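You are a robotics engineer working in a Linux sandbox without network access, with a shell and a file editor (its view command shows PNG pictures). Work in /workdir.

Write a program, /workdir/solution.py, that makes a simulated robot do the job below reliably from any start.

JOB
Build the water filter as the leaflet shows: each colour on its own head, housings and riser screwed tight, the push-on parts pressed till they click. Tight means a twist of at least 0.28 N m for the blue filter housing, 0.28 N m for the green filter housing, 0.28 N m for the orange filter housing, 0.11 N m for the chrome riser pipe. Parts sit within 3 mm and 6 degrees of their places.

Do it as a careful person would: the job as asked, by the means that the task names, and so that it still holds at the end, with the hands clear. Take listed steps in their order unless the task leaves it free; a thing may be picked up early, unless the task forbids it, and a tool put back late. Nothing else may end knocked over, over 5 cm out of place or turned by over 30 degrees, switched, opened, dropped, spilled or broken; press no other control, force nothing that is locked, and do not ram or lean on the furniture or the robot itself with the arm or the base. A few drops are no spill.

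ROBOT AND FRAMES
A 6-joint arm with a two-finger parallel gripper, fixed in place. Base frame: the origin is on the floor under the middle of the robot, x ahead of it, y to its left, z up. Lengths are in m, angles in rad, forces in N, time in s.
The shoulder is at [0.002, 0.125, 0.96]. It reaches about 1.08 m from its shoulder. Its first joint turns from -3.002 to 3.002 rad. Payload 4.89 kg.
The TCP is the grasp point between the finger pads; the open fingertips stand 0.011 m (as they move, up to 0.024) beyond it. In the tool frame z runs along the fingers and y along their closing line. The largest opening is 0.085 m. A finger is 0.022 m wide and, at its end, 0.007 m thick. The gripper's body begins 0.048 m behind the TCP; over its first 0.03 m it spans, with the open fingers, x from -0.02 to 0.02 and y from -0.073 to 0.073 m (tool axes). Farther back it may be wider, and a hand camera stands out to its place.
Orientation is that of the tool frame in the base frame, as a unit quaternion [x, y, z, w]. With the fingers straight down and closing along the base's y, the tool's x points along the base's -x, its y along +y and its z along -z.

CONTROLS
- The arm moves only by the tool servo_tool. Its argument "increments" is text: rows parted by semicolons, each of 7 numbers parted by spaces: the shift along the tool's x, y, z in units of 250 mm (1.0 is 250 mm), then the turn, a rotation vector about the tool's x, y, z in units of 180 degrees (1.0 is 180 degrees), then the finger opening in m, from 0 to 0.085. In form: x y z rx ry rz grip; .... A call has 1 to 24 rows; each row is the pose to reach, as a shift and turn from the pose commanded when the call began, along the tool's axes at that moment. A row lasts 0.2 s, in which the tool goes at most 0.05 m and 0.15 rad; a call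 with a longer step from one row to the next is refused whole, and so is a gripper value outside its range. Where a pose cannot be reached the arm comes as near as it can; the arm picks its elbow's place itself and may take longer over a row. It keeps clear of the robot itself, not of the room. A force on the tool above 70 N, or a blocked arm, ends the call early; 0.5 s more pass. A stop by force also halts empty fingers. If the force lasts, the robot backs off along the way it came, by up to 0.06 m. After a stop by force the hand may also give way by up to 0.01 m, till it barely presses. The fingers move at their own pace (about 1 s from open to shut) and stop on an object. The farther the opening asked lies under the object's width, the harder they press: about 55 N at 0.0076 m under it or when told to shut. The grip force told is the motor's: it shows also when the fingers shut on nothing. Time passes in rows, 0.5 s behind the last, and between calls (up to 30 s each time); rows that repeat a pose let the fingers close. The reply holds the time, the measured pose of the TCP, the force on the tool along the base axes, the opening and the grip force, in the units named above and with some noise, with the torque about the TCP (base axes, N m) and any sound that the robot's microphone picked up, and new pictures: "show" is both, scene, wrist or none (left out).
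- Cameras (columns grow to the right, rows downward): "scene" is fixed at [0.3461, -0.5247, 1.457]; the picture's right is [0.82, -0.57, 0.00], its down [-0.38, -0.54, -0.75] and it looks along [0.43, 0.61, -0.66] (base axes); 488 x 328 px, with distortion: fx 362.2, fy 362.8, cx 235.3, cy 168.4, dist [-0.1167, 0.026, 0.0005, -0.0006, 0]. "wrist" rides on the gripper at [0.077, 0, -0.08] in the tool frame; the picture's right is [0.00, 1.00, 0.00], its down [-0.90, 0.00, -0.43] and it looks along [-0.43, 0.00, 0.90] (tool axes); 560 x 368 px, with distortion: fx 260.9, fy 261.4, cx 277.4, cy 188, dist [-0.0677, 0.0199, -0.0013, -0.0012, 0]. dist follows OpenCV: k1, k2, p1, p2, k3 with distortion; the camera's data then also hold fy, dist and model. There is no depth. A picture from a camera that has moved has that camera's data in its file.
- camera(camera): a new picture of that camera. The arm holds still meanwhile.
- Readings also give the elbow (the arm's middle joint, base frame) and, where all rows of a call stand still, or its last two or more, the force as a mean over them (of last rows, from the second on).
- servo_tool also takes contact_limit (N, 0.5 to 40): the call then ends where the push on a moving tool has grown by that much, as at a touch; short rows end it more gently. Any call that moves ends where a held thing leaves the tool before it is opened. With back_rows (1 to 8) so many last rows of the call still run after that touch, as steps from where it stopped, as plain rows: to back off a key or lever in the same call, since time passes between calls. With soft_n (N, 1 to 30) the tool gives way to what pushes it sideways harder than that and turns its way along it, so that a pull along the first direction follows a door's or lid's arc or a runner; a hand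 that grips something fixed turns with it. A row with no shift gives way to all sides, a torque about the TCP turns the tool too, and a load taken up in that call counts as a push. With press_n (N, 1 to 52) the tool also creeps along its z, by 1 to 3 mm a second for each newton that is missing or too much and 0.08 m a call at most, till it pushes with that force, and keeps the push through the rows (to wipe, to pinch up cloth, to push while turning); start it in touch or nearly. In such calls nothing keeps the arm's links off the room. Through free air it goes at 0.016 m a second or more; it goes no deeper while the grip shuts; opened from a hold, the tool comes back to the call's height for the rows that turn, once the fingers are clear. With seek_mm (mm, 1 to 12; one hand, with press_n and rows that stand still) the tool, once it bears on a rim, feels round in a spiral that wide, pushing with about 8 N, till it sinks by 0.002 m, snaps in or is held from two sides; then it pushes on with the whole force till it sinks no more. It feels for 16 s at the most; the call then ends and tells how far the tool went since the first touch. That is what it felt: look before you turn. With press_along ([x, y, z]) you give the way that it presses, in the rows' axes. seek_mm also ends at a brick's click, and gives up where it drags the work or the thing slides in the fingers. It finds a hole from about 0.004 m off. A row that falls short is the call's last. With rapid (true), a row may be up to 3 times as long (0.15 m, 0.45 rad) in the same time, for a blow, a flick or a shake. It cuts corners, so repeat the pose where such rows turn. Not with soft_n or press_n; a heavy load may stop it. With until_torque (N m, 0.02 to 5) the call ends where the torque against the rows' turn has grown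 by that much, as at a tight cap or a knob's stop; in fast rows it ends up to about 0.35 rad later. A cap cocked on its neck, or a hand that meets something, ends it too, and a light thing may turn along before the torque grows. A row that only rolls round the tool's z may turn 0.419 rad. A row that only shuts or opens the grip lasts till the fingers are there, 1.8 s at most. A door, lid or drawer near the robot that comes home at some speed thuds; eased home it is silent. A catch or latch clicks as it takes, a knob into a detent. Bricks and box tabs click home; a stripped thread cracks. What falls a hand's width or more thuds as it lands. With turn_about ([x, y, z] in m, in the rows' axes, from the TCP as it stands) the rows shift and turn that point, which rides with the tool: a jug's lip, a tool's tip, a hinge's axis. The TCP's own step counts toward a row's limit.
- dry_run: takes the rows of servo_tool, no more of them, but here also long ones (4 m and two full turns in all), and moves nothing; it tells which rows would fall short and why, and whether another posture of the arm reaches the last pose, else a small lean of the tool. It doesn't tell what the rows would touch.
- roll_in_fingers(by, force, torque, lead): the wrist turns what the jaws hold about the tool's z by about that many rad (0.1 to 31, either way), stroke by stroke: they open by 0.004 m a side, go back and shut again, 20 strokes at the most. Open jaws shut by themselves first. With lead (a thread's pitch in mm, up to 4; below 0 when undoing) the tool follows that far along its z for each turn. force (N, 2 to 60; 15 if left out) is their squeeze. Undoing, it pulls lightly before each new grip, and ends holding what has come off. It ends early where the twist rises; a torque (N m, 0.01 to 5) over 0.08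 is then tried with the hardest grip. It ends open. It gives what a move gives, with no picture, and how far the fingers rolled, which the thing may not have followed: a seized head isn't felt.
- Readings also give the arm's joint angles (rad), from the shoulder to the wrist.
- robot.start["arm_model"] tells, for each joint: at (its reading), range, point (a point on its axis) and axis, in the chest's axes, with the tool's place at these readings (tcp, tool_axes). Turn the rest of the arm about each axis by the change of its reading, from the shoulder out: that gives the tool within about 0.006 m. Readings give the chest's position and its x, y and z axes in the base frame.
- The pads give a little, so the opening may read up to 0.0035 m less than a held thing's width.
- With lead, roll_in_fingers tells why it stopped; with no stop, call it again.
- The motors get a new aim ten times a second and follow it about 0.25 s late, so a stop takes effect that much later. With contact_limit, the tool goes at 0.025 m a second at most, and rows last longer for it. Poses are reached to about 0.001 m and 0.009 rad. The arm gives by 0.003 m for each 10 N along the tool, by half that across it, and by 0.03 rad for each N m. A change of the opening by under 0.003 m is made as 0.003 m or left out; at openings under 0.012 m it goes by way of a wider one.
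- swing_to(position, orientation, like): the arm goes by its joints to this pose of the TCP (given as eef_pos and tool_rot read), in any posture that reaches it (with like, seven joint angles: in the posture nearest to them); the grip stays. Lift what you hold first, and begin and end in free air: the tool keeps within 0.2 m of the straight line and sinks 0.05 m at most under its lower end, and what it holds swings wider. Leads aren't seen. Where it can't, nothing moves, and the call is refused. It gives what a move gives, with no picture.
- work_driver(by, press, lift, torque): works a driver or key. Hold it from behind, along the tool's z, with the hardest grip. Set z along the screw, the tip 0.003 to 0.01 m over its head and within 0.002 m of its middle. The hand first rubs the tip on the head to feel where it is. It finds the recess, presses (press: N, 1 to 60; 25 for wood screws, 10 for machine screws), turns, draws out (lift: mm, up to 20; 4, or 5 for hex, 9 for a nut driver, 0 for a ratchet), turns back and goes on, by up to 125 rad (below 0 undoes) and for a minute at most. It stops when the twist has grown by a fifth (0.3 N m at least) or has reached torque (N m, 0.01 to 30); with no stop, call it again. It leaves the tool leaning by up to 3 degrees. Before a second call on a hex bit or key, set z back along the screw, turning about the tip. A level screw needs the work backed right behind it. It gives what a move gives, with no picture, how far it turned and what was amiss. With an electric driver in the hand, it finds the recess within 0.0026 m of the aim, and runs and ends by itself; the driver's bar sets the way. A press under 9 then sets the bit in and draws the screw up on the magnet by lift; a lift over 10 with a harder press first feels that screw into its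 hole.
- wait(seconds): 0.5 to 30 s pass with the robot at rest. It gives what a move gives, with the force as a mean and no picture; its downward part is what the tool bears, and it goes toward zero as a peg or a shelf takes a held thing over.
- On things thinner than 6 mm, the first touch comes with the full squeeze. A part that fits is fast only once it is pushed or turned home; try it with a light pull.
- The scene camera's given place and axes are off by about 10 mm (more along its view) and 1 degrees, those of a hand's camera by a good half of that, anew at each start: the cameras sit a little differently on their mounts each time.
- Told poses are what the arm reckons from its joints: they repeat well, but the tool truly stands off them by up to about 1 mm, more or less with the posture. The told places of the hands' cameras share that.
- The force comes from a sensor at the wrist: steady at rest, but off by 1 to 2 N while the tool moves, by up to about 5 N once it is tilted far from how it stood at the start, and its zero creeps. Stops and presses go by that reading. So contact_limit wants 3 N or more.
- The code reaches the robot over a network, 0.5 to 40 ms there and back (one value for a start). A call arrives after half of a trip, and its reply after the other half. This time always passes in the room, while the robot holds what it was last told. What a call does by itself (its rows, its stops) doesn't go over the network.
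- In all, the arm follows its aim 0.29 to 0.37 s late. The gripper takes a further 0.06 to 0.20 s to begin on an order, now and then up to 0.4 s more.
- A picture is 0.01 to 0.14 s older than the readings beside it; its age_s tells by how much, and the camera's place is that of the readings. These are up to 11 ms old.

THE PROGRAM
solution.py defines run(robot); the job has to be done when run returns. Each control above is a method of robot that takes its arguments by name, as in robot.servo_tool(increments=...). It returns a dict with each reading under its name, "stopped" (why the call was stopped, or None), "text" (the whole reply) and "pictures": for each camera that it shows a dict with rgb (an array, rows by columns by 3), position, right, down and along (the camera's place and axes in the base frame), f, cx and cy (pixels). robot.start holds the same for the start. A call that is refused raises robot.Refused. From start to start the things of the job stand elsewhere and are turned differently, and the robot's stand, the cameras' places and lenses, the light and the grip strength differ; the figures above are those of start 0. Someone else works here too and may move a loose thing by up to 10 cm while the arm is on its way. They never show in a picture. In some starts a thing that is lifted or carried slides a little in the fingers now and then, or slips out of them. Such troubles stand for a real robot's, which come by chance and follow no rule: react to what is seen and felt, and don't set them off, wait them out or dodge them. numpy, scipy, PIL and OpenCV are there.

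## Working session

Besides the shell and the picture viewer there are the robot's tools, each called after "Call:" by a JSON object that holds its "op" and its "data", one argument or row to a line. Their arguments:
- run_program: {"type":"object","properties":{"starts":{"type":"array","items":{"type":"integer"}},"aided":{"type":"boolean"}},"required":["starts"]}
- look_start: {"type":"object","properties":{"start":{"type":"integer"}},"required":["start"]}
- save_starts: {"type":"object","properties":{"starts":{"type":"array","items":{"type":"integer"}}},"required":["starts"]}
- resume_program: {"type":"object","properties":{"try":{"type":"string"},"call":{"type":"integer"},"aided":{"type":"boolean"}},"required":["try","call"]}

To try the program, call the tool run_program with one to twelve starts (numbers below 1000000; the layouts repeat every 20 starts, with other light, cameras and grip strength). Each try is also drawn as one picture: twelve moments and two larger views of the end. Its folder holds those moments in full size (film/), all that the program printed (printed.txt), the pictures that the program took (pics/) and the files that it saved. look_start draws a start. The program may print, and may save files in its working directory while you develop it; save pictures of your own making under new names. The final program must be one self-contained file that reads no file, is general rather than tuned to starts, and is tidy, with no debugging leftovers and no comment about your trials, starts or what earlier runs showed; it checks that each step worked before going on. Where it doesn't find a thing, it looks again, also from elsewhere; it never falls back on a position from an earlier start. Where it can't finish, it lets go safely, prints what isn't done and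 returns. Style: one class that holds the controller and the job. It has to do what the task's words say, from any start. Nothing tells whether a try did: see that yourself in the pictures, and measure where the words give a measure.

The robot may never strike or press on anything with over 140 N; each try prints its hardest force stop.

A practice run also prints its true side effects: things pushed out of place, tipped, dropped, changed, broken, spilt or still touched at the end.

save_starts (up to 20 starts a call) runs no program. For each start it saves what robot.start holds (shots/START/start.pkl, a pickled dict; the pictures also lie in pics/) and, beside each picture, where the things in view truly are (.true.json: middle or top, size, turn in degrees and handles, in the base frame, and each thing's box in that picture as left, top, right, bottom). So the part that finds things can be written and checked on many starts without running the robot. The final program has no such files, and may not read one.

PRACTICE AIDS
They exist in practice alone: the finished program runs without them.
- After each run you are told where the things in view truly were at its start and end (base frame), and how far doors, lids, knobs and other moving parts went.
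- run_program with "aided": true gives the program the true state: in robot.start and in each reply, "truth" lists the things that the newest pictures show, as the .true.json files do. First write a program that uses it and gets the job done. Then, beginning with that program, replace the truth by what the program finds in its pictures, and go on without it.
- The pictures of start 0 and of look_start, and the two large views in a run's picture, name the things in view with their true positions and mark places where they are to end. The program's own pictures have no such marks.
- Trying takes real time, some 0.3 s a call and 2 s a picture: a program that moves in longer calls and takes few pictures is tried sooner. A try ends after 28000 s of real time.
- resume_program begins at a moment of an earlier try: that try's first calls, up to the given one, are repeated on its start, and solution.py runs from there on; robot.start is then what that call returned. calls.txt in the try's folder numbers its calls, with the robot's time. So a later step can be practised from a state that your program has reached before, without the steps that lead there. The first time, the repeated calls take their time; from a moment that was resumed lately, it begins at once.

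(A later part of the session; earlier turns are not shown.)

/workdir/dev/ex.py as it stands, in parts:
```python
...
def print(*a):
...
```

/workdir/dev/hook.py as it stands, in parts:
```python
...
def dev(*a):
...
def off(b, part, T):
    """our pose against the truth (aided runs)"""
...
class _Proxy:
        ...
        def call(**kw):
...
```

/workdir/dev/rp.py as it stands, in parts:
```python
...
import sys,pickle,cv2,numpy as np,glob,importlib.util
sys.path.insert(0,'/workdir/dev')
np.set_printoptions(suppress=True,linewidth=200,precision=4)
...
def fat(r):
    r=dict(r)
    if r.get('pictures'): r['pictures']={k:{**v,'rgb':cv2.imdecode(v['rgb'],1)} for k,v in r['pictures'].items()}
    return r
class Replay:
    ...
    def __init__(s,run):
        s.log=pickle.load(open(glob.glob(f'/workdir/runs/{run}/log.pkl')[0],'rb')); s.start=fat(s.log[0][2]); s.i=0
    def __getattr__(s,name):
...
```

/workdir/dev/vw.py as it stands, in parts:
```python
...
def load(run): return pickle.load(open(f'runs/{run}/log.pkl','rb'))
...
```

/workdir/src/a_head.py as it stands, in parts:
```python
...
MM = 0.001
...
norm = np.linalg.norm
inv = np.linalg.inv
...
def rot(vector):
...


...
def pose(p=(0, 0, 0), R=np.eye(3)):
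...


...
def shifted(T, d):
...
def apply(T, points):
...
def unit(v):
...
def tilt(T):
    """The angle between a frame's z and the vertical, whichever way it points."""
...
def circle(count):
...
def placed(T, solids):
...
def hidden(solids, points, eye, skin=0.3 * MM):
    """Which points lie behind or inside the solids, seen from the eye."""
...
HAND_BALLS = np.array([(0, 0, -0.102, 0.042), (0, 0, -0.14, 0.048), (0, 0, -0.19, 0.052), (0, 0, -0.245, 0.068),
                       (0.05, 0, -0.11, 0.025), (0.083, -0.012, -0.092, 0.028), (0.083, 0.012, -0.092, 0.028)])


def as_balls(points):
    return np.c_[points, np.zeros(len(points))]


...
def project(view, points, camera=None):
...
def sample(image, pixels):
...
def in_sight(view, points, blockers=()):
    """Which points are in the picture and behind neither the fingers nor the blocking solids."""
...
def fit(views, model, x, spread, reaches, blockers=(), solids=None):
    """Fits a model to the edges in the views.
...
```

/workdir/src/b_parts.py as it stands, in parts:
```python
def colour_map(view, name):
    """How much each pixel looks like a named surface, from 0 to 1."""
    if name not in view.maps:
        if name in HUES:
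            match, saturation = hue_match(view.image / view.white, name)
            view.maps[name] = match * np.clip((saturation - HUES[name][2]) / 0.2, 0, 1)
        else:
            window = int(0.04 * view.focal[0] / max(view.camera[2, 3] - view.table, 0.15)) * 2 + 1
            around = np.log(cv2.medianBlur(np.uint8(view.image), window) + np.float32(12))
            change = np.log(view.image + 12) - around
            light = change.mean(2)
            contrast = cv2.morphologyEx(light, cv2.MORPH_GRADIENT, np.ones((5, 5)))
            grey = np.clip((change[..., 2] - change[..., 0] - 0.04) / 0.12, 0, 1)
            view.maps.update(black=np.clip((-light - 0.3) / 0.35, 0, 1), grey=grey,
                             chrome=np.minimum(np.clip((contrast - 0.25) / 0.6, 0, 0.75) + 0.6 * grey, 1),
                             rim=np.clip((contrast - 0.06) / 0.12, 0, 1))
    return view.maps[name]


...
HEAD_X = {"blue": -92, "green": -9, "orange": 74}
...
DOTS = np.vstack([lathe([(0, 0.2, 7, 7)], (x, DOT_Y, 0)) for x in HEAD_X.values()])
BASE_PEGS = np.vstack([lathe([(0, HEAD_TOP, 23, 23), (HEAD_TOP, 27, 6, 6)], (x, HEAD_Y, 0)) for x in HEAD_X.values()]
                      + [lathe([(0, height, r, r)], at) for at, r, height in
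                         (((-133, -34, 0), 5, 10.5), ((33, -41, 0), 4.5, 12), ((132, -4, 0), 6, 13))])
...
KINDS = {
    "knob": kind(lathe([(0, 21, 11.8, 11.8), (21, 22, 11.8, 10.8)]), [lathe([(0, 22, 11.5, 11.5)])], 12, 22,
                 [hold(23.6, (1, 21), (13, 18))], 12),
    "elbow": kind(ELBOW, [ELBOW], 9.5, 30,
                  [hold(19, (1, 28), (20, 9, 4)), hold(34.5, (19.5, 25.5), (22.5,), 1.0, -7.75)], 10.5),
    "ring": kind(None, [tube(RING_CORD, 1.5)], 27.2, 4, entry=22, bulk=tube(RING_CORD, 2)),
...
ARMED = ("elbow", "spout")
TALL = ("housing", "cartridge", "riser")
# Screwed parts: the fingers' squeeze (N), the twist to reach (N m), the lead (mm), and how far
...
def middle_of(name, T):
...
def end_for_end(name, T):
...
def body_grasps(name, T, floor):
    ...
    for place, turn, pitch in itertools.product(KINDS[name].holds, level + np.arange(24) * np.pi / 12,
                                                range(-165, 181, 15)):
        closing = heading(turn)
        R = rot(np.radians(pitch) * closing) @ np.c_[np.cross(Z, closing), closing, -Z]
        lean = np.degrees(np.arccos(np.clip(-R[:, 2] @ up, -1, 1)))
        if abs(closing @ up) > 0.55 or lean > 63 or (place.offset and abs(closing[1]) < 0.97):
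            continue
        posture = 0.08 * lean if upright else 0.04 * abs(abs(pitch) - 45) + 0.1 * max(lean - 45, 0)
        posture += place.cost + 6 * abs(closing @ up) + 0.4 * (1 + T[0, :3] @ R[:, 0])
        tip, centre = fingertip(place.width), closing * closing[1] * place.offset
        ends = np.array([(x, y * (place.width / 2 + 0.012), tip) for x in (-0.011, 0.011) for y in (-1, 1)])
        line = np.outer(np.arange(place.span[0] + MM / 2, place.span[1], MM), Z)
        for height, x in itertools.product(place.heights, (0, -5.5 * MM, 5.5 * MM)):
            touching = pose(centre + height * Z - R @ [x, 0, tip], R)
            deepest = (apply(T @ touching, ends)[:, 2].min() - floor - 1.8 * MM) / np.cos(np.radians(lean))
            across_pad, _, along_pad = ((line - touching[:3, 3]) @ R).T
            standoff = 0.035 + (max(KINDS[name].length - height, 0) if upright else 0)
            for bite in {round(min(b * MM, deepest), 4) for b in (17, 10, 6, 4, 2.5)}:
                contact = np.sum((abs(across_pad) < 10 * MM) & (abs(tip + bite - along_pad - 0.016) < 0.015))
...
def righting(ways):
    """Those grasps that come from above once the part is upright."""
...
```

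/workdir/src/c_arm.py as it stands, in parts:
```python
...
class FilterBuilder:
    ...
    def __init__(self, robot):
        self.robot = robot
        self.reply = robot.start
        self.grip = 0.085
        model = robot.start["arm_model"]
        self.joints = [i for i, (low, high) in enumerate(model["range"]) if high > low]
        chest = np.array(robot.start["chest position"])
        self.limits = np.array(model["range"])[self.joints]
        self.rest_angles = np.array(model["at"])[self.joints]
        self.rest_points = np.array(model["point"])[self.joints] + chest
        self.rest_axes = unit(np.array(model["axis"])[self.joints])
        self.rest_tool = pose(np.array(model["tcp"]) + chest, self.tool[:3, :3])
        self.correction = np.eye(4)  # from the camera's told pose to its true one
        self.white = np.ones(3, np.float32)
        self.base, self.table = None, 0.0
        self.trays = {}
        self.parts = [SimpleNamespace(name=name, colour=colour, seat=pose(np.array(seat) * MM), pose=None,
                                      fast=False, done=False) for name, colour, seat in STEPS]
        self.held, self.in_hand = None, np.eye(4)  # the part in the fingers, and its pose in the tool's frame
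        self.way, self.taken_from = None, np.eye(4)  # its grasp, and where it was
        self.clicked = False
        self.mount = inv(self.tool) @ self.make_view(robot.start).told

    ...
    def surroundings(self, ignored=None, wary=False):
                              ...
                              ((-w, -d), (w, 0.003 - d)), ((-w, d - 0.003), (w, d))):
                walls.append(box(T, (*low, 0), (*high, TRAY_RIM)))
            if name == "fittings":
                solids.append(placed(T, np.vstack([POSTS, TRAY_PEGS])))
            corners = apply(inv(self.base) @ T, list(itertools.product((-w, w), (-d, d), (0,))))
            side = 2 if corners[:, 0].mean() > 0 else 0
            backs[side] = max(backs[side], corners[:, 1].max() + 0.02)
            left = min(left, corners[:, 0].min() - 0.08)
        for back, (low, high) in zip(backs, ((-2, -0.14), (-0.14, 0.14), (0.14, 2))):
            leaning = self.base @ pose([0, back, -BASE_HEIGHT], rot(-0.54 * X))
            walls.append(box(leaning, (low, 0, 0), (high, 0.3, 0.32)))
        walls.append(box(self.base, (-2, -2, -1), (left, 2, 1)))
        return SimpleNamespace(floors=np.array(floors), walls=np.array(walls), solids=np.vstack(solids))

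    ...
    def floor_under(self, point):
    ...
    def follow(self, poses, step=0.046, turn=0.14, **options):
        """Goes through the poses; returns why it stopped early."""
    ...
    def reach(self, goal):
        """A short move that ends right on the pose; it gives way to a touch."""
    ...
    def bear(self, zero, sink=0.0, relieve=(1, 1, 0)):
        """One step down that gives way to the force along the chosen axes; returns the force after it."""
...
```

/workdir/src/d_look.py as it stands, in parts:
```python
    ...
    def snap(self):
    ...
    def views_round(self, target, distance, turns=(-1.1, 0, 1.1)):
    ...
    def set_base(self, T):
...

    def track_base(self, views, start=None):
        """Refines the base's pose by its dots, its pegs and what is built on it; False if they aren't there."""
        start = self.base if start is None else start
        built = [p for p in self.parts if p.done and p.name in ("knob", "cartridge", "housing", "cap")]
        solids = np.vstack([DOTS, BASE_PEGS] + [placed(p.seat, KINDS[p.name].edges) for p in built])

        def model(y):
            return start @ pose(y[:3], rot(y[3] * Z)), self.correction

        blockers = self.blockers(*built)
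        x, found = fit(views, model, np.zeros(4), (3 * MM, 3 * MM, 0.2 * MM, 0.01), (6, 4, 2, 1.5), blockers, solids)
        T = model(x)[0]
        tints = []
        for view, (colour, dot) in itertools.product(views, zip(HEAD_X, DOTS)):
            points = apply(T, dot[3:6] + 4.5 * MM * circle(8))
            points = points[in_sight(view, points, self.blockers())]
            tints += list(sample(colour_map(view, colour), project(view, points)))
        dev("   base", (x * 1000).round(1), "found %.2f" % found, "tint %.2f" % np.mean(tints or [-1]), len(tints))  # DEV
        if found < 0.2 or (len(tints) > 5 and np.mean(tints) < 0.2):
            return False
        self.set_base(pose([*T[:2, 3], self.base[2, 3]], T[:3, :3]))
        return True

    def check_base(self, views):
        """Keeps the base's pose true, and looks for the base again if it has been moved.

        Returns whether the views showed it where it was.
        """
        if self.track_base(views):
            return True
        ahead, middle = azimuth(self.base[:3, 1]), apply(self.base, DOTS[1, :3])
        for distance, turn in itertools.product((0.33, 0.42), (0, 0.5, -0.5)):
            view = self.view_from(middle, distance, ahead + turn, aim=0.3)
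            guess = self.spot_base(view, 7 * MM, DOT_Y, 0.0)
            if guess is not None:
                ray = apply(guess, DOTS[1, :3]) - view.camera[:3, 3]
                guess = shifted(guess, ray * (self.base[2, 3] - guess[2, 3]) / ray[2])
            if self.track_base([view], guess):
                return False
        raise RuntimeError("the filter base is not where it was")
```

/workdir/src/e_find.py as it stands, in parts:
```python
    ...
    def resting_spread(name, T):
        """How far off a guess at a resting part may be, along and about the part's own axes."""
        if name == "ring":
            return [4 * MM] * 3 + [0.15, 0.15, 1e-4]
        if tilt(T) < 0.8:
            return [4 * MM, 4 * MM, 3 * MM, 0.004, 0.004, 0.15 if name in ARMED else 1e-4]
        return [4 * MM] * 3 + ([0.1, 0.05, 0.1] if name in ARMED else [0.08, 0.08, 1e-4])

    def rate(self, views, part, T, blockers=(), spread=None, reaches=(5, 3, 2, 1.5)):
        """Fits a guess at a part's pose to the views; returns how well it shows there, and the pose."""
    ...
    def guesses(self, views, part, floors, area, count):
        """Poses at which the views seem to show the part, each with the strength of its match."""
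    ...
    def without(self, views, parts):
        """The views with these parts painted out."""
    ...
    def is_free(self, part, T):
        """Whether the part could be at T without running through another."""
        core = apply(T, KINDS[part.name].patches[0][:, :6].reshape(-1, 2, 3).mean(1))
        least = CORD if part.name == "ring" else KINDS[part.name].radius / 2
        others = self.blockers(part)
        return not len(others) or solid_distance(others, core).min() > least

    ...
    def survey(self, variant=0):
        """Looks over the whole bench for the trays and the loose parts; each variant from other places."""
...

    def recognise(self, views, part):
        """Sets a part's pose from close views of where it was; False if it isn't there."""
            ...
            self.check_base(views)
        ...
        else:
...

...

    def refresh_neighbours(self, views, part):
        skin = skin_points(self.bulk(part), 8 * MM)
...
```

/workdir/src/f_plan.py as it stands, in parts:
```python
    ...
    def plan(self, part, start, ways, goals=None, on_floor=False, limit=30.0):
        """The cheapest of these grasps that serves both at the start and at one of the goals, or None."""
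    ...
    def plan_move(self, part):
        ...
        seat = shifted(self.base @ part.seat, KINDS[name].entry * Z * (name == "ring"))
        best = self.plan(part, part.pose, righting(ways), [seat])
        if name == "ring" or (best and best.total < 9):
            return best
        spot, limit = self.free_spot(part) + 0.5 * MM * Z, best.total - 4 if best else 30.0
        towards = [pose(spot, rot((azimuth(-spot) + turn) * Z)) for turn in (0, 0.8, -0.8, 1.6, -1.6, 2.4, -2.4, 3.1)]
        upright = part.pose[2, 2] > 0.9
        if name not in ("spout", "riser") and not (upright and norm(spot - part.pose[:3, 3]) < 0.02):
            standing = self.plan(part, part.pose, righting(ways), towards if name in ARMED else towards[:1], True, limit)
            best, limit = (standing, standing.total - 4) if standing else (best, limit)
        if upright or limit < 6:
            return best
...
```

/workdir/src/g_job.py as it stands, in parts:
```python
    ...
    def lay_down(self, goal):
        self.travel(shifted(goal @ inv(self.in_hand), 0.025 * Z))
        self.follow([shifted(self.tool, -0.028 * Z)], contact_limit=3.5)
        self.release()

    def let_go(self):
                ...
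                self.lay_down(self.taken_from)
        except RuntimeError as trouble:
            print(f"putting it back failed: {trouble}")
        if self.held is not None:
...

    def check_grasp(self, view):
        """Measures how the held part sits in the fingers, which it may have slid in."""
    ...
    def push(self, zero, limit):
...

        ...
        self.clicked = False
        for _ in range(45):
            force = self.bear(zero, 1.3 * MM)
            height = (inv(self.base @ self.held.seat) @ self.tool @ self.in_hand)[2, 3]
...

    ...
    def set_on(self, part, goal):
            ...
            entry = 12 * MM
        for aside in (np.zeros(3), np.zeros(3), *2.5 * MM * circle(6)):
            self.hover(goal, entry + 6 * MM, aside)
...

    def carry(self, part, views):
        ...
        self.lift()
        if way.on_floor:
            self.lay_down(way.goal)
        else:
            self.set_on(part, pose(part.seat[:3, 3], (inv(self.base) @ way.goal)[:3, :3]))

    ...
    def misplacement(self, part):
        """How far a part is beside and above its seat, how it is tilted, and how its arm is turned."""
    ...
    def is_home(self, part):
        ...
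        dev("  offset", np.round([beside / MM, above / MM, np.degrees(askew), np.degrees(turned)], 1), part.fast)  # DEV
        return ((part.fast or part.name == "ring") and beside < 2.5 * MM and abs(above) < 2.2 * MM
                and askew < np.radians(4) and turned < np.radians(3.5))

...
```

```bash
cd /workdir; df -h /workdir | tail -1; du -sh runs/026_start3; awk '$1>=486 && $1<=803' runs/026_start3/out.txt | grep -v "^[a-z]\|push " | cut -c1-170 | head -70
```

```text
/dev/vda        252G  3.0G   79G   4% /
171M	runs/026_start3
 486  875    base [ 0.1 -0.2 -1.   0.3] found 0.52 tint 0.98 48
 486  876   seen ring [0.96, 0.96, 0.94, 0.93, 0.91] at [837 135 766] tilt 2 ERR [-0.9 -0.5 -0. ] true tilt 2 yaw -170.0
 486  876   offset [0.3 2.1 1.8 0. ] False
 486  876 ===== 5 blue cartridge
 492  887   seen cartridge [0.6, 0.01, 0.01, 0.42, 0.32, 0.6, 0.32, 0.6, 0.14, 0.14] at [747 441 754] tilt 88 ERR [-0.7 -1.4 -0.4] true tilt 90 yaw -76.0
 492  887   offset [175.4 -24.7  88.    0. ] False
 492  890   plan (np.float64(4.3), array([  0.035, -90.   ,   0.045,   0.   ,   0.004,   0.012,   0.   ]), True)
 494  898   last look [0.84 0.71 0.8  0.78]
 504  911   grip 0.0336 0.035 [ 0.  -0.3  0.5]
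 516  942   seen cartridge [0.07, 0.35, 0.3, 0.07, 0.03, 0.3, 0.35, 0.02] at [689 291 747] tilt 90 ERR [-0.6 -0.4  0.4] true tilt 90 yaw 111.0
 516  942   offset [101.2 -29.4  90.1   0. ] False
 516  942   plan (np.float64(0.5), array([ 0.035, 45.   ,  0.066,  0.   ,  0.01 ,  0.012,  0.   ]), False)
 518  947   last look [0.6  0.57 0.39 0.49]
 528  957   grip 0.0347 0.035 [ 0.4 -0.4  1. ]
 532  971    base [-2.3 -0.5 -0.   0.5] found 0.91 tint -1.00 0
 534  976    in hand 0.56 [  0.7  -0.2  -3.7   0.6 -74.7   0.7   0. ]
 534  976    in hand 0.56 [  0.7  -0.2  -3.7   0.6 -74.7   0.7   0. ] at [828 299 837] tilt 4 ERR [ 1.8 -4.1  4.5] true tilt 1 yaw -41.0
 534  976    base [ 0.   0.7  0.  -0.1] found 0.67 tint -1.00 0
 558 1029    in hand 0.55 [-1.4 -0.2  3.4 -0.1 12.4 -0.1 -0. ]
 558 1029    in hand 0.55 [-1.4 -0.2  3.4 -0.1 12.4 -0.1 -0. ] at [826 304 830] tilt 1 ERR [ 0.7 -3.   1. ] true tilt 5 yaw -41.0
 558 1029    base [ 2.4 -0.5  0.  -1.5] found 0.91 tint -1.00 0
 582 1081    in hand 0.52 [-0.3 -0.3 -0.1 -0.1 -0.6 -0.1 -0. ]
 582 1081    in hand 0.52 [-0.3 -0.3 -0.1 -0.1 -0.6 -0.1 -0. ] at [829 299 834] tilt 0 ERR [ 0.2 -3.6  0.7] true tilt 4 yaw -41.0
 582 1081    base [ 0.4 -0.3  0.  -4.6] found 0.82 tint -1.00 0
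 604 1128    in hand 0.57 [ 0.3  0.6  0.2 -0.   4.8 -0.  -0. ]
 604 1128    in hand 0.57 [ 0.3  0.6  0.2 -0.   4.8 -0.  -0. ] at [828 302 834] tilt 0 ERR [ 0.3 -2.2  0.7] true tilt 4 yaw -41.0
 604 1128    base [-0.6  0.2 -0.   0.5] found 0.88 tint -1.00 0
 627 1178    in hand 0.61 [ 0.  -0.   0.1 -0.2 -1.1 -0.2  0. ]
 627 1178    in hand 0.61 [ 0.  -0.   0.1 -0.2 -1.1 -0.2  0. ] at [825 302 834] tilt 0 ERR [ 0.5 -2.9  0.1] true tilt 4 yaw -41.0
 627 1178    base [ 0.1 -0.4  0.  -3. ] found 0.80 tint -1.00 0
 651 1231    in hand 0.55 [ 0.1 -0.5 -0.2 -0.1 -2.  -0.1  0. ]
 651 1231    in hand 0.55 [ 0.1 -0.5 -0.2 -0.1 -2.  -0.1  0. ] at [824 299 834] tilt 0 ERR [-0.1 -2.8  0.5] true tilt 4 yaw -42.0
 651 1231    base [ 0.  -0.5  0.  -0.2] found 0.76 tint -1.00 0
 675 1278    in hand 0.54 [-0.3  0.4  0.  -0.1  1.3 -0.1 -0. ]
 675 1278    in hand 0.54 [-0.3  0.4  0.  -0.1  1.3 -0.1 -0. ] at [826 298 834] tilt 0 ERR [ 0.6 -2.4  0.7] true tilt 4 yaw -42.0
 675 1278    base [ 0.2  0.6  0.  -0. ] found 0.65 tint -1.00 0
 697 1323    in hand 0.57 [  2.6   0.1  -4.1  -1.4 -23.   -1.7   0. ]
 697 1323    in hand 0.57 [  2.6   0.1  -4.1  -1.4 -23.   -1.7   0. ] at [829 296 839] tilt 1 ERR [ 1.8 -4.1  4.7] true tilt 4 yaw -42.0
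 697 1323    base [-2.4  1.4 -0.  -0.3] found 0.76 tint -1.00 0
 714 1361 TROUBLE it does not go onto its seat : 0.0347
 728 1397   seen cartridge [0.33, 0.33, 0.31, 0.08, 0.21, 0.31, 0.33, 0.02] at [694 293 747] tilt 91 ERR [-0.7 -0.7 -0.6] true tilt 90 yaw 112.0
 728 1397   offset [ 97.8 -28.8  90.9   0. ] False
 728 1397   plan (np.float64(0.6), array([ 0.035, 45.   ,  0.066,  0.   ,  0.01 ,  0.012,  0.   ]), False)
 730 1403   last look [0.59 0.44 0.41 0.56]
 740 1413   grip 0.0347 0.035 [-0.1  0.3 -0.3]
 744 1428    base [-0.3  2.7  0.  -0.2] found 0.32 tint -1.00 0
 749 1438    in hand 0.47 [ 2.  -1.  -3.1 -0.1  8.1 -0.   0. ]
 749 1438    in hand 0.49 [-0.4 -0.9  1.1 -0.1  9.9 -0.   0. ] at [830 302 832] tilt 1 ERR [-0.5 -0.8 -0.6] true tilt 2 yaw -42.0
 749 1438    base [ 0.1  1.5 -0.  -0.2] found 0.56 tint -1.00 0
 773 1488    in hand 0.67 [ 0.   0.2  0.1  0.   5.1  0.  -0. ]
 773 1488    in hand 0.67 [ 0.   0.2  0.1  0.   5.1  0.  -0. ] at [832 303 834] tilt 1 ERR [-0.4 -1.  -0.6] true tilt 1 yaw -42.0
 773 1488    base [ 0.1 -2.2  0.   0.2] found 0.69 tint -1.00 0
 791 1528     ['heard: snap']
 803 1552    base [ 2.3 -2.9 -0.4  7.9] found 0.58 tint 0.96 58
 803 1552   seen cartridge [0.53, 0.53] at [827 299 816] tilt 1 ERR [-1.6 -0.5 -0.6] true tilt 1 yaw -43.0
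 803 1552   offset [0.3 0.6 1.1 0. ] True
 803 1552 ===== 6 green cartridge
```

```bash
cd /workdir; cat dev/vw.py; cat > dev/pics.py <<'E'
"""pics.py run call call ... [-s scale] -> v/p.png (nearest earlier picture of each call)"""
import sys; sys.path.insert(0,'/workdir/dev')
from rp import *
a=sys.argv[1:]; run=a[0]; L=pickle.load(open(glob.glob(f'/workdir/runs/{run}/log.pkl')[0],'rb')); out=[]
for c in map(int,a[1:]):
    while not L[c][2].get('pictures'): c-=1
    im=np.ascontiguousarray(fat(L[c][2])['pictures']['wrist']['rgb'][::-1,::-1,::-1]); cv2.putText(im,str(c),(5,20),0,.6,(0,0,255),2); out.append(im)
n=3 if len(out)>4 else 2
while len(out)%n: out.append(out[0]*0)
cv2.imwrite('/workdir/v/p.png',np.vstack([np.hstack(out[i:i+n]) for i in range(0,len(out),n)]))
E
python dev/pics.py 026_start3 518 532 534 101 820 1024
```

```text
import pickle,cv2,numpy as np
def load(run): return pickle.load(open(f'runs/{run}/log.pkl','rb'))
def img(r,cam='wrist',flip=True):
    im=r['pictures'][cam]['rgb'][:,:,::-1]
    return np.ascontiguousarray(im[::-1,::-1] if flip else im)
def up(im,f): return cv2.resize(im,None,fx=f,fy=f,interpolation=cv2.INTER_CUBIC)
def grid(ims,n):
    h=max(i.shape[0] for i in ims); w=max(i.shape[1] for i in ims)
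    ims=[cv2.copyMakeBorder(i,0,h-i.shape[0],0,w-i.shape[1],0) for i in ims]
    while len(ims)%n: ims.append(np.zeros_like(ims[0]))
    return np.vstack([np.hstack(ims[i:i+n]) for i in range(0,len(ims),n)])
```

View /workdir/v/p.png

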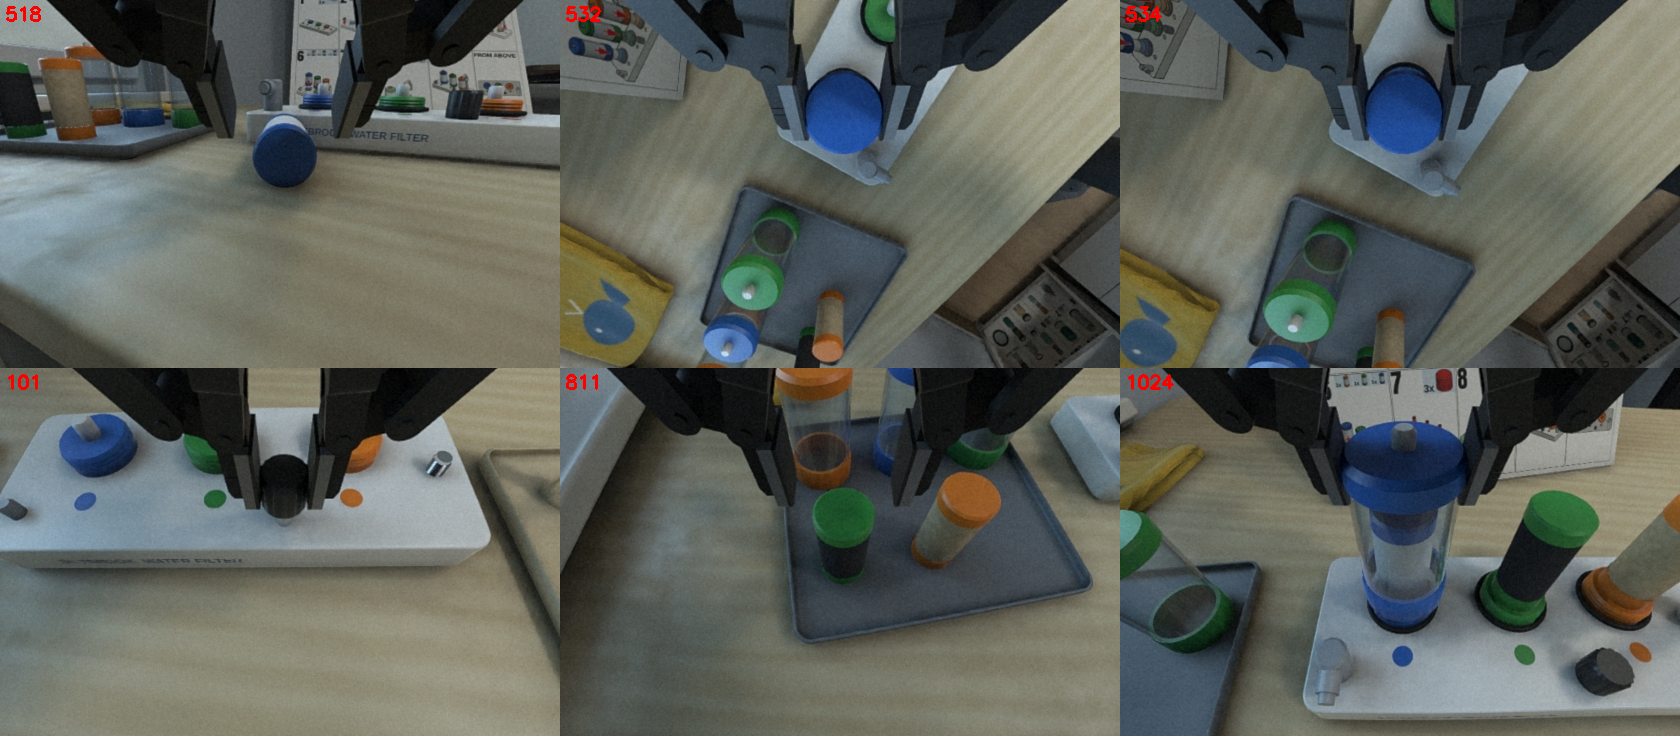

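```bash
cd /workdir
python - <<'E'
import re
def sub(f,a,b,n=1):
    s=open(f).read(); assert s.count(a)>=1,(f,a); open(f,'w').write(s.replace(a,b) if n==0 else s.replace(a,b,n))
# base tracking by the dots alone
s=open('src/d_look.py').read()
i=s.index('    def track_base'); j=s.index('    def check_base')
s=s[:i]+'''    def track_base(self, views, start):
        """Refines the base's pose by its dots. False if they aren't there, None if they are hidden."""
        def model(y):
            return start @ pose([y[0], y[1], 0], rot(y[2] * Z)), self.correction

        blockers = np.vstack([self.blockers(), placed(start, BASE_PEGS)])
        x, found = fit(views, model, np.zeros(3), (3 * MM, 3 * MM, 0.004), (6, 4, 2, 1.5), blockers, DOTS)
        T, tints = model(x)[0], []
        for view, (colour, dot) in itertools.product(views, zip(HEAD_X, DOTS)):
            points = apply(T, dot[3:6] + 4.5 * MM * circle(8))
            tints += list(sample(colour_map(view, colour), project(view, points[in_sight(view, points, blockers)])))
        dev("   base", (x * 1000).round(1), "found %.2f" % found, "tint %.2f" % np.mean(tints or [-1]), len(tints))  # DEV
        if len(tints) < 7:
            return None
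        if found < 0.3 or np.mean(tints) < 0.25:
            return False
        self.set_base(T)
        return True

'''+s[j:]
s=s.replace("        if self.track_base(views):\n            return True","        if self.track_base(views, self.base) is not False:\n            return True")
s=s.replace('''            if guess is not None:
                ray = apply(guess, DOTS[1, :3]) - view.camera[:3, 3]
                guess = shifted(guess, ray * (self.base[2, 3] - guess[2, 3]) / ray[2])
            if self.track_base([view], guess):''','''            if guess is not None:
                ray = apply(guess, DOTS[1, :3]) - view.camera[:3, 3]
                guess = shifted(guess, ray * (self.base[2, 3] - guess[2, 3]) / ray[2])
            if self.track_base([view], self.base if guess is None else guess):''')
open('src/d_look.py','w').write(s)
sub('src/e_find.py','''        others = self.blockers(part)
        return not''','''        others = self.blockers(part, *(p for p in self.parts if p.done and norm((p.seat - part.seat)[:2]) < MM))
        return not''')
sub('src/e_find.py','([0.1, 0.05, 0.1] if name in ARMED else [0.08, 0.08, 1e-4])','([0.1, 0.05, 0.1] if name in ARMED else [0.03, 0.03, 1e-4])')
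s=open('src/e_find.py').read()
i=s.index('    def recognise'); j=s.index('    def refresh_neighbours')
s=s[:i]+'''    def rate_on_seat(self, views, part):
        """Scores and poses for a part that is on or over its seat."""
        name = part.name
        self.check_base(views)
        blockers = np.vstack([self.blockers(part), placed(self.base, BASE_PEGS[:6] if name == "ring" else DOTS)])
        heights = (0, 5, 10, 15) if name == "ring" else (0, 6)
        tries = [part.pose] + [shifted(self.base @ part.seat, height * MM * Z) for height in heights]
        spread = None if name == "ring" else [2 * MM, 2 * MM, 3 * MM, 0.02, 0.02, 0.1 if name in ARMED else 1e-4]
        return [self.rate(views, part, T, blockers, spread) for T in tries]

    def rate_loose(self, views, part):
        """Scores and poses for a part that rests near where it was."""
        middle, blockers = middle_of(part.name, part.pose), self.blockers(part)
        others = [p for p in self.parts if p is not part]
        found = self.guesses(self.without(views, others), part, [self.floor_under(middle)], (middle, 0.05, 0.05), 3)
        tries = [part.pose] + [T for _, T in found]
        if part.name not in ARMED:
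            tries += [end_for_end(part.name, T) for T in tries if tilt(T) > 0.8]
        rated = [self.rate(views, part, T, blockers) for T in tries]
        return [(score, T) for score, T in rated if self.is_free(part, T)]

    def recognise(self, views, part):
        """Sets a part's pose from close views of where it was; False if it isn't there."""
        beside, _, askew, _ = self.misplacement(part)
        rated = self.rate_on_seat(views, part) if beside < 8 * MM and askew < 0.5 else []
        if not any(score > 0.12 for score, _ in rated):
            rated += self.rate_loose(views, part)
        score, T = max(rated, key=lambda r: r[0], default=(0, None))
        dev("  seen", part.name, np.round(sorted([r[0] for r in rated])[::-1][:5], 2), off(self, part, T))  # DEV
        part.pose = T if score > 0.08 else None
        return part.pose is not None

    def inspect(self, part):
        """Finds a part from close by, and looks over the whole bench when it isn't where it was."""
        for variant in (0, 1, 2, None):
            if part.pose is not None:
                self.grip = 0.085
                views = self.views_round(middle_of(part.name, part.pose), 0.17 + KINDS[part.name].length / 2)
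                if self.recognise(views, part):
                    self.refresh_neighbours(views, part)
                    return views
            if variant is not None:
                self.survey(variant)
                if part.pose is None:
                    part.pose = self.base @ part.seat
        raise LookupError(f"the {part.colour} {part.name} is nowhere to be seen")

'''+s[j:]
open('src/e_find.py','w').write(s)
# grasps that let the camera see the part from its side
sub('src/b_parts.py','''        posture += place.cost + 6 * abs(closing @ up) + 0.4 * (1 + T[0, :3] @ R[:, 0])
''','''        posture += place.cost + 6 * abs(closing @ up) + 0.4 * (1 + T[0, :3] @ R[:, 0])
        posture += 12 * max(R[2] @ TO_CAMERA - 0.85, 0)
''')
sub('src/a_head.py','''def as_balls(points):''','''TO_CAMERA = unit(np.array([0.077, 0, -0.09]))


def as_balls(points):''')
sub('src/a_head.py','''0.028)])


TO_CAMERA''','''0.028)])
TO_CAMERA''')
sub('src/f_plan.py','''        best = self.plan(part, part.pose, righting(ways), [seat])
        if name == "ring" or (best and best.total < 9):
            return best
''','''        upright = part.pose[2, 2] > 0.9
        best = self.plan(part, part.pose, righting(ways), [seat]) if upright or name not in STOOD_UP_FIRST else None
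        if name == "ring" or (best and best.total < 9 + 4 * part.moves):
            return best
''')
sub('src/f_plan.py','''        upright = part.pose[2, 2] > 0.9
        if name not in''','''        if name not in''')
sub('src/f_plan.py','if upright or limit < 6:','if upright or limit < 6 + 4 * part.moves:')
sub('src/b_parts.py','''TALL = (''','''STOOD_UP_FIRST = ("housing", "cartridge")
TALL = (''')
sub('src/c_arm.py','fast=False, done=False)','fast=False, done=False, moves=0)')
sub('src/g_job.py','''        if way.on_floor:
            self.lay_down(way.goal)''','''        if way.on_floor:
            part.moves += 1
            self.lay_down(way.goal)''')
sub('src/g_job.py','''0.025 * Z))
        self.follow([shifted(self.tool, -0.028 * Z)], contact_limit=3.5)''','''0.025 * Z))
        self.check_grasp(self.snap())
        self.reach(shifted(goal @ inv(self.in_hand), 0.012 * Z))
        self.follow([shifted(self.tool, -0.016 * Z)], contact_limit=3.5)''')
sub('src/g_job.py','force = self.bear(zero, 1.3 * MM)','force = self.bear(zero, 1.8 * MM)')
sub('src/g_job.py','for _ in range(45):','for _ in range(32):')
sub('src/g_job.py','*2.5 * MM * circle(6)','*2.5 * MM * circle(4)')
sub('src/g_job.py','abs(above) < 2.2 * MM','above < 2.4 * MM')
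sub('src/g_job.py','askew < np.radians(4) ','askew < np.radians(4.5) ')
sub('src/g_job.py','except RuntimeError as trouble:\n                print(f"{part','except (RuntimeError, self.robot.Refused) as trouble:\n                print(f"{part')
sub('src/c_arm.py','''        for back, (low, high) in zip(backs, ((-2, -0.14), (-0.14, 0.14), (0.14, 2))):
''','''        loose = [apply(inv(self.base), p.pose[:3, 3]) for p in self.parts if p.pose is not None and not p.done]
        for back, (low, high) in zip(backs, ((-2, -0.14), (-0.14, 0.14), (0.14, 2))):
            back = max([back] + [y + 0.03 for x, y, _ in loose if low - 0.03 < x < high + 0.03])
''')
E
cat dev/t8.py; ./mk.sh
```

```text
import sys,time; sys.path.insert(0,'/workdir/dev')
from rp import *
S=module()
OLD=[('housing',c) for c in S.HEAD_X]+[('cartridge',c) for c in S.HEAD_X]+[('cap','red')]*3+[('ring','black')]*3+[('knob','black'),('riser','chrome'),('spout','chrome'),('elbow','grey')]
for s in map(int,sys.argv[1:]):
    b,V,tr=survey(S,s); b.trays,poses=pickle.load(open(f'/workdir/dev/sv/f{s}.pkl','rb')); pool=list(zip(OLD,poses))
    for p in b.parts:
        k=[i for i,(o,_) in enumerate(pool) if o==(p.name,p.colour)][0]; p.pose=pool.pop(k)[1]
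    print('start',s)
    for p in b.parts:
        if p.pose is not None and p.name!='ring':
            t0=time.time(); way=b.plan_move(p); t1=time.time()
            f=lambda w:w and '%.1f w%.0f pitch %d h%.0f x%.0f bite %.1f m%.0f'%(w.total,w.family[0]*1e3,w.family[1],*(1e3*np.array(w.family[2:6])))+(' FLOOR tilt %.0f'%np.degrees(S.tilt(w.goal)) if w.on_floor else '')
            if way is None or way.total>5 or S.tilt(p.pose)>.3 or t1-t0>4: print('  ',p.colour,p.name,'tilt %.0f'%np.degrees(S.tilt(p.pose)),f(way),'| %.1fs'%(t1-t0),flush=True)
        p.done=True; p.pose=b.base@p.seat
1710 solution.py
```

```bash
cd /workdir; (python dev/t8.py 0 1 2 4 5 > v/a.txt 2>&1 &  python dev/t8.py 6 8 9 15 > v/b.txt 2>&1; wait); cat v/a.txt v/b.txt
```

```text
start 0
   grey elbow tilt 88 5.1 w34 pitch 45 h22 x6 bite 4.0 m12 | 1.9s
   blue cartridge tilt 89 3.0 w35 pitch 75 h66 x6 bite 4.0 m12 FLOOR tilt 0 | 0.4s
start 1
   grey elbow tilt 0 11.5 w19 pitch -30 h20 x6 bite 2.5 m12 FLOOR tilt 0 | 2.9s
   blue cartridge tilt 89 0.8 w35 pitch -45 h66 x0 bite 10.0 m12 FLOOR tilt 0 | 0.1s
   chrome spout tilt 88 1.6 w25 pitch -60 h24 x0 bite 5.2 m12 | 0.2s
start 2
   grey elbow tilt 89 22.1 w19 pitch 75 h4 x6 bite 4.0 m12 FLOOR tilt 90 | 3.8s
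   blue cartridge tilt 90 0.8 w35 pitch -45 h66 x0 bite 11.6 m12 FLOOR tilt 0 | 0.1s
   chrome spout tilt 89 3.1 w25 pitch -60 h24 x6 bite 3.4 m12 | 0.3s
start 4
   grey elbow tilt 86 3.4 w19 pitch -75 h9 x-6 bite 5.6 m12 FLOOR tilt 90 | 10.1s
   blue cartridge tilt 88 3.7 w35 pitch -60 h66 x-6 bite 5.7 m12 FLOOR tilt 0 | 1.4s
   chrome spout tilt 84 1.7 w25 pitch -45 h24 x-6 bite 6.0 m12 | 0.2s
start 5
   grey elbow tilt 89 4.4 w19 pitch 90 h4 x0 bite 4.0 m12 FLOOR tilt 90 | 7.2s
   blue cartridge tilt 90 0.8 w35 pitch -45 h66 x0 bite 10.0 m12 FLOOR tilt 0 | 0.1s
   green housing tilt 90 4.2 w54 pitch -75 h97 x0 bite 4.0 m12 FLOOR tilt 0 | 1.2s
   red cap tilt 0 5.9 w18 pitch 0 h8 x6 bite 4.0 m12 | 1.1s
start 6
   grey elbow tilt 89 6.1 w34 pitch 135 h22 x-6 bite 6.0 m12 FLOOR tilt 90 | 4.3s
   blue cartridge tilt 89 1.0 w35 pitch -45 h66 x0 bite 6.0 m12 FLOOR tilt 0 | 0.1s
   red cap tilt 0 5.4 w18 pitch -30 h13 x6 bite 6.0 m12 FLOOR tilt 0 | 2.1s
   chrome spout tilt 88 1.5 w25 pitch -60 h24 x-6 bite 7.6 m12 | 0.2s
start 8
   grey elbow tilt 84 22.0 w34 pitch 75 h22 x6 bite 4.4 m7 FLOOR tilt 0 | 2.7s
   blue cartridge tilt 90 2.9 w35 pitch -45 h66 x-6 bite 7.5 m12 FLOOR tilt 0 | 0.3s
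   green housing tilt 90 0.5 w54 pitch -45 h97 x0 bite 17.0 m12 FLOOR tilt 0 | 0.2s
   chrome spout tilt 89 1.5 w25 pitch -45 h24 x-6 bite 9.2 m12 | 0.2s
start 9
   black knob tilt 0 5.9 w24 pitch 0 h18 x0 bite 6.0 m12 FLOOR tilt 0 | 1.9s
   grey elbow tilt 89 3.4 w19 pitch 90 h4 x0 bite 5.1 m12 FLOOR tilt 90 | 3.6s
   blue cartridge tilt 89 0.5 w35 pitch -45 h66 x0 bite 11.0 m12 FLOOR tilt 0 | 0.1s
   green housing tilt 89 1.7 w54 pitch 75 h97 x0 bite 10.0 m12 FLOOR tilt 0 | 0.4s
   red cap tilt 0 6.6 w18 pitch 0 h13 x6 bite 6.0 m12 | 1.0s
   chrome spout tilt 88 2.0 w25 pitch -45 h24 x-6 bite 8.7 m12 | 0.2s
start 15
   blue cartridge tilt 90 2.3 w35 pitch -45 h45 x-6 bite 6.0 m12 FLOOR tilt 0 | 0.4s
   green housing tilt 90 0.7 w54 pitch -45 h97 x0 bite 17.0 m12 FLOOR tilt 0 | 0.2s
   chrome spout tilt 88 2.0 w25 pitch 75 h24 x0 bite 6.0 m12 | 0.1s
```

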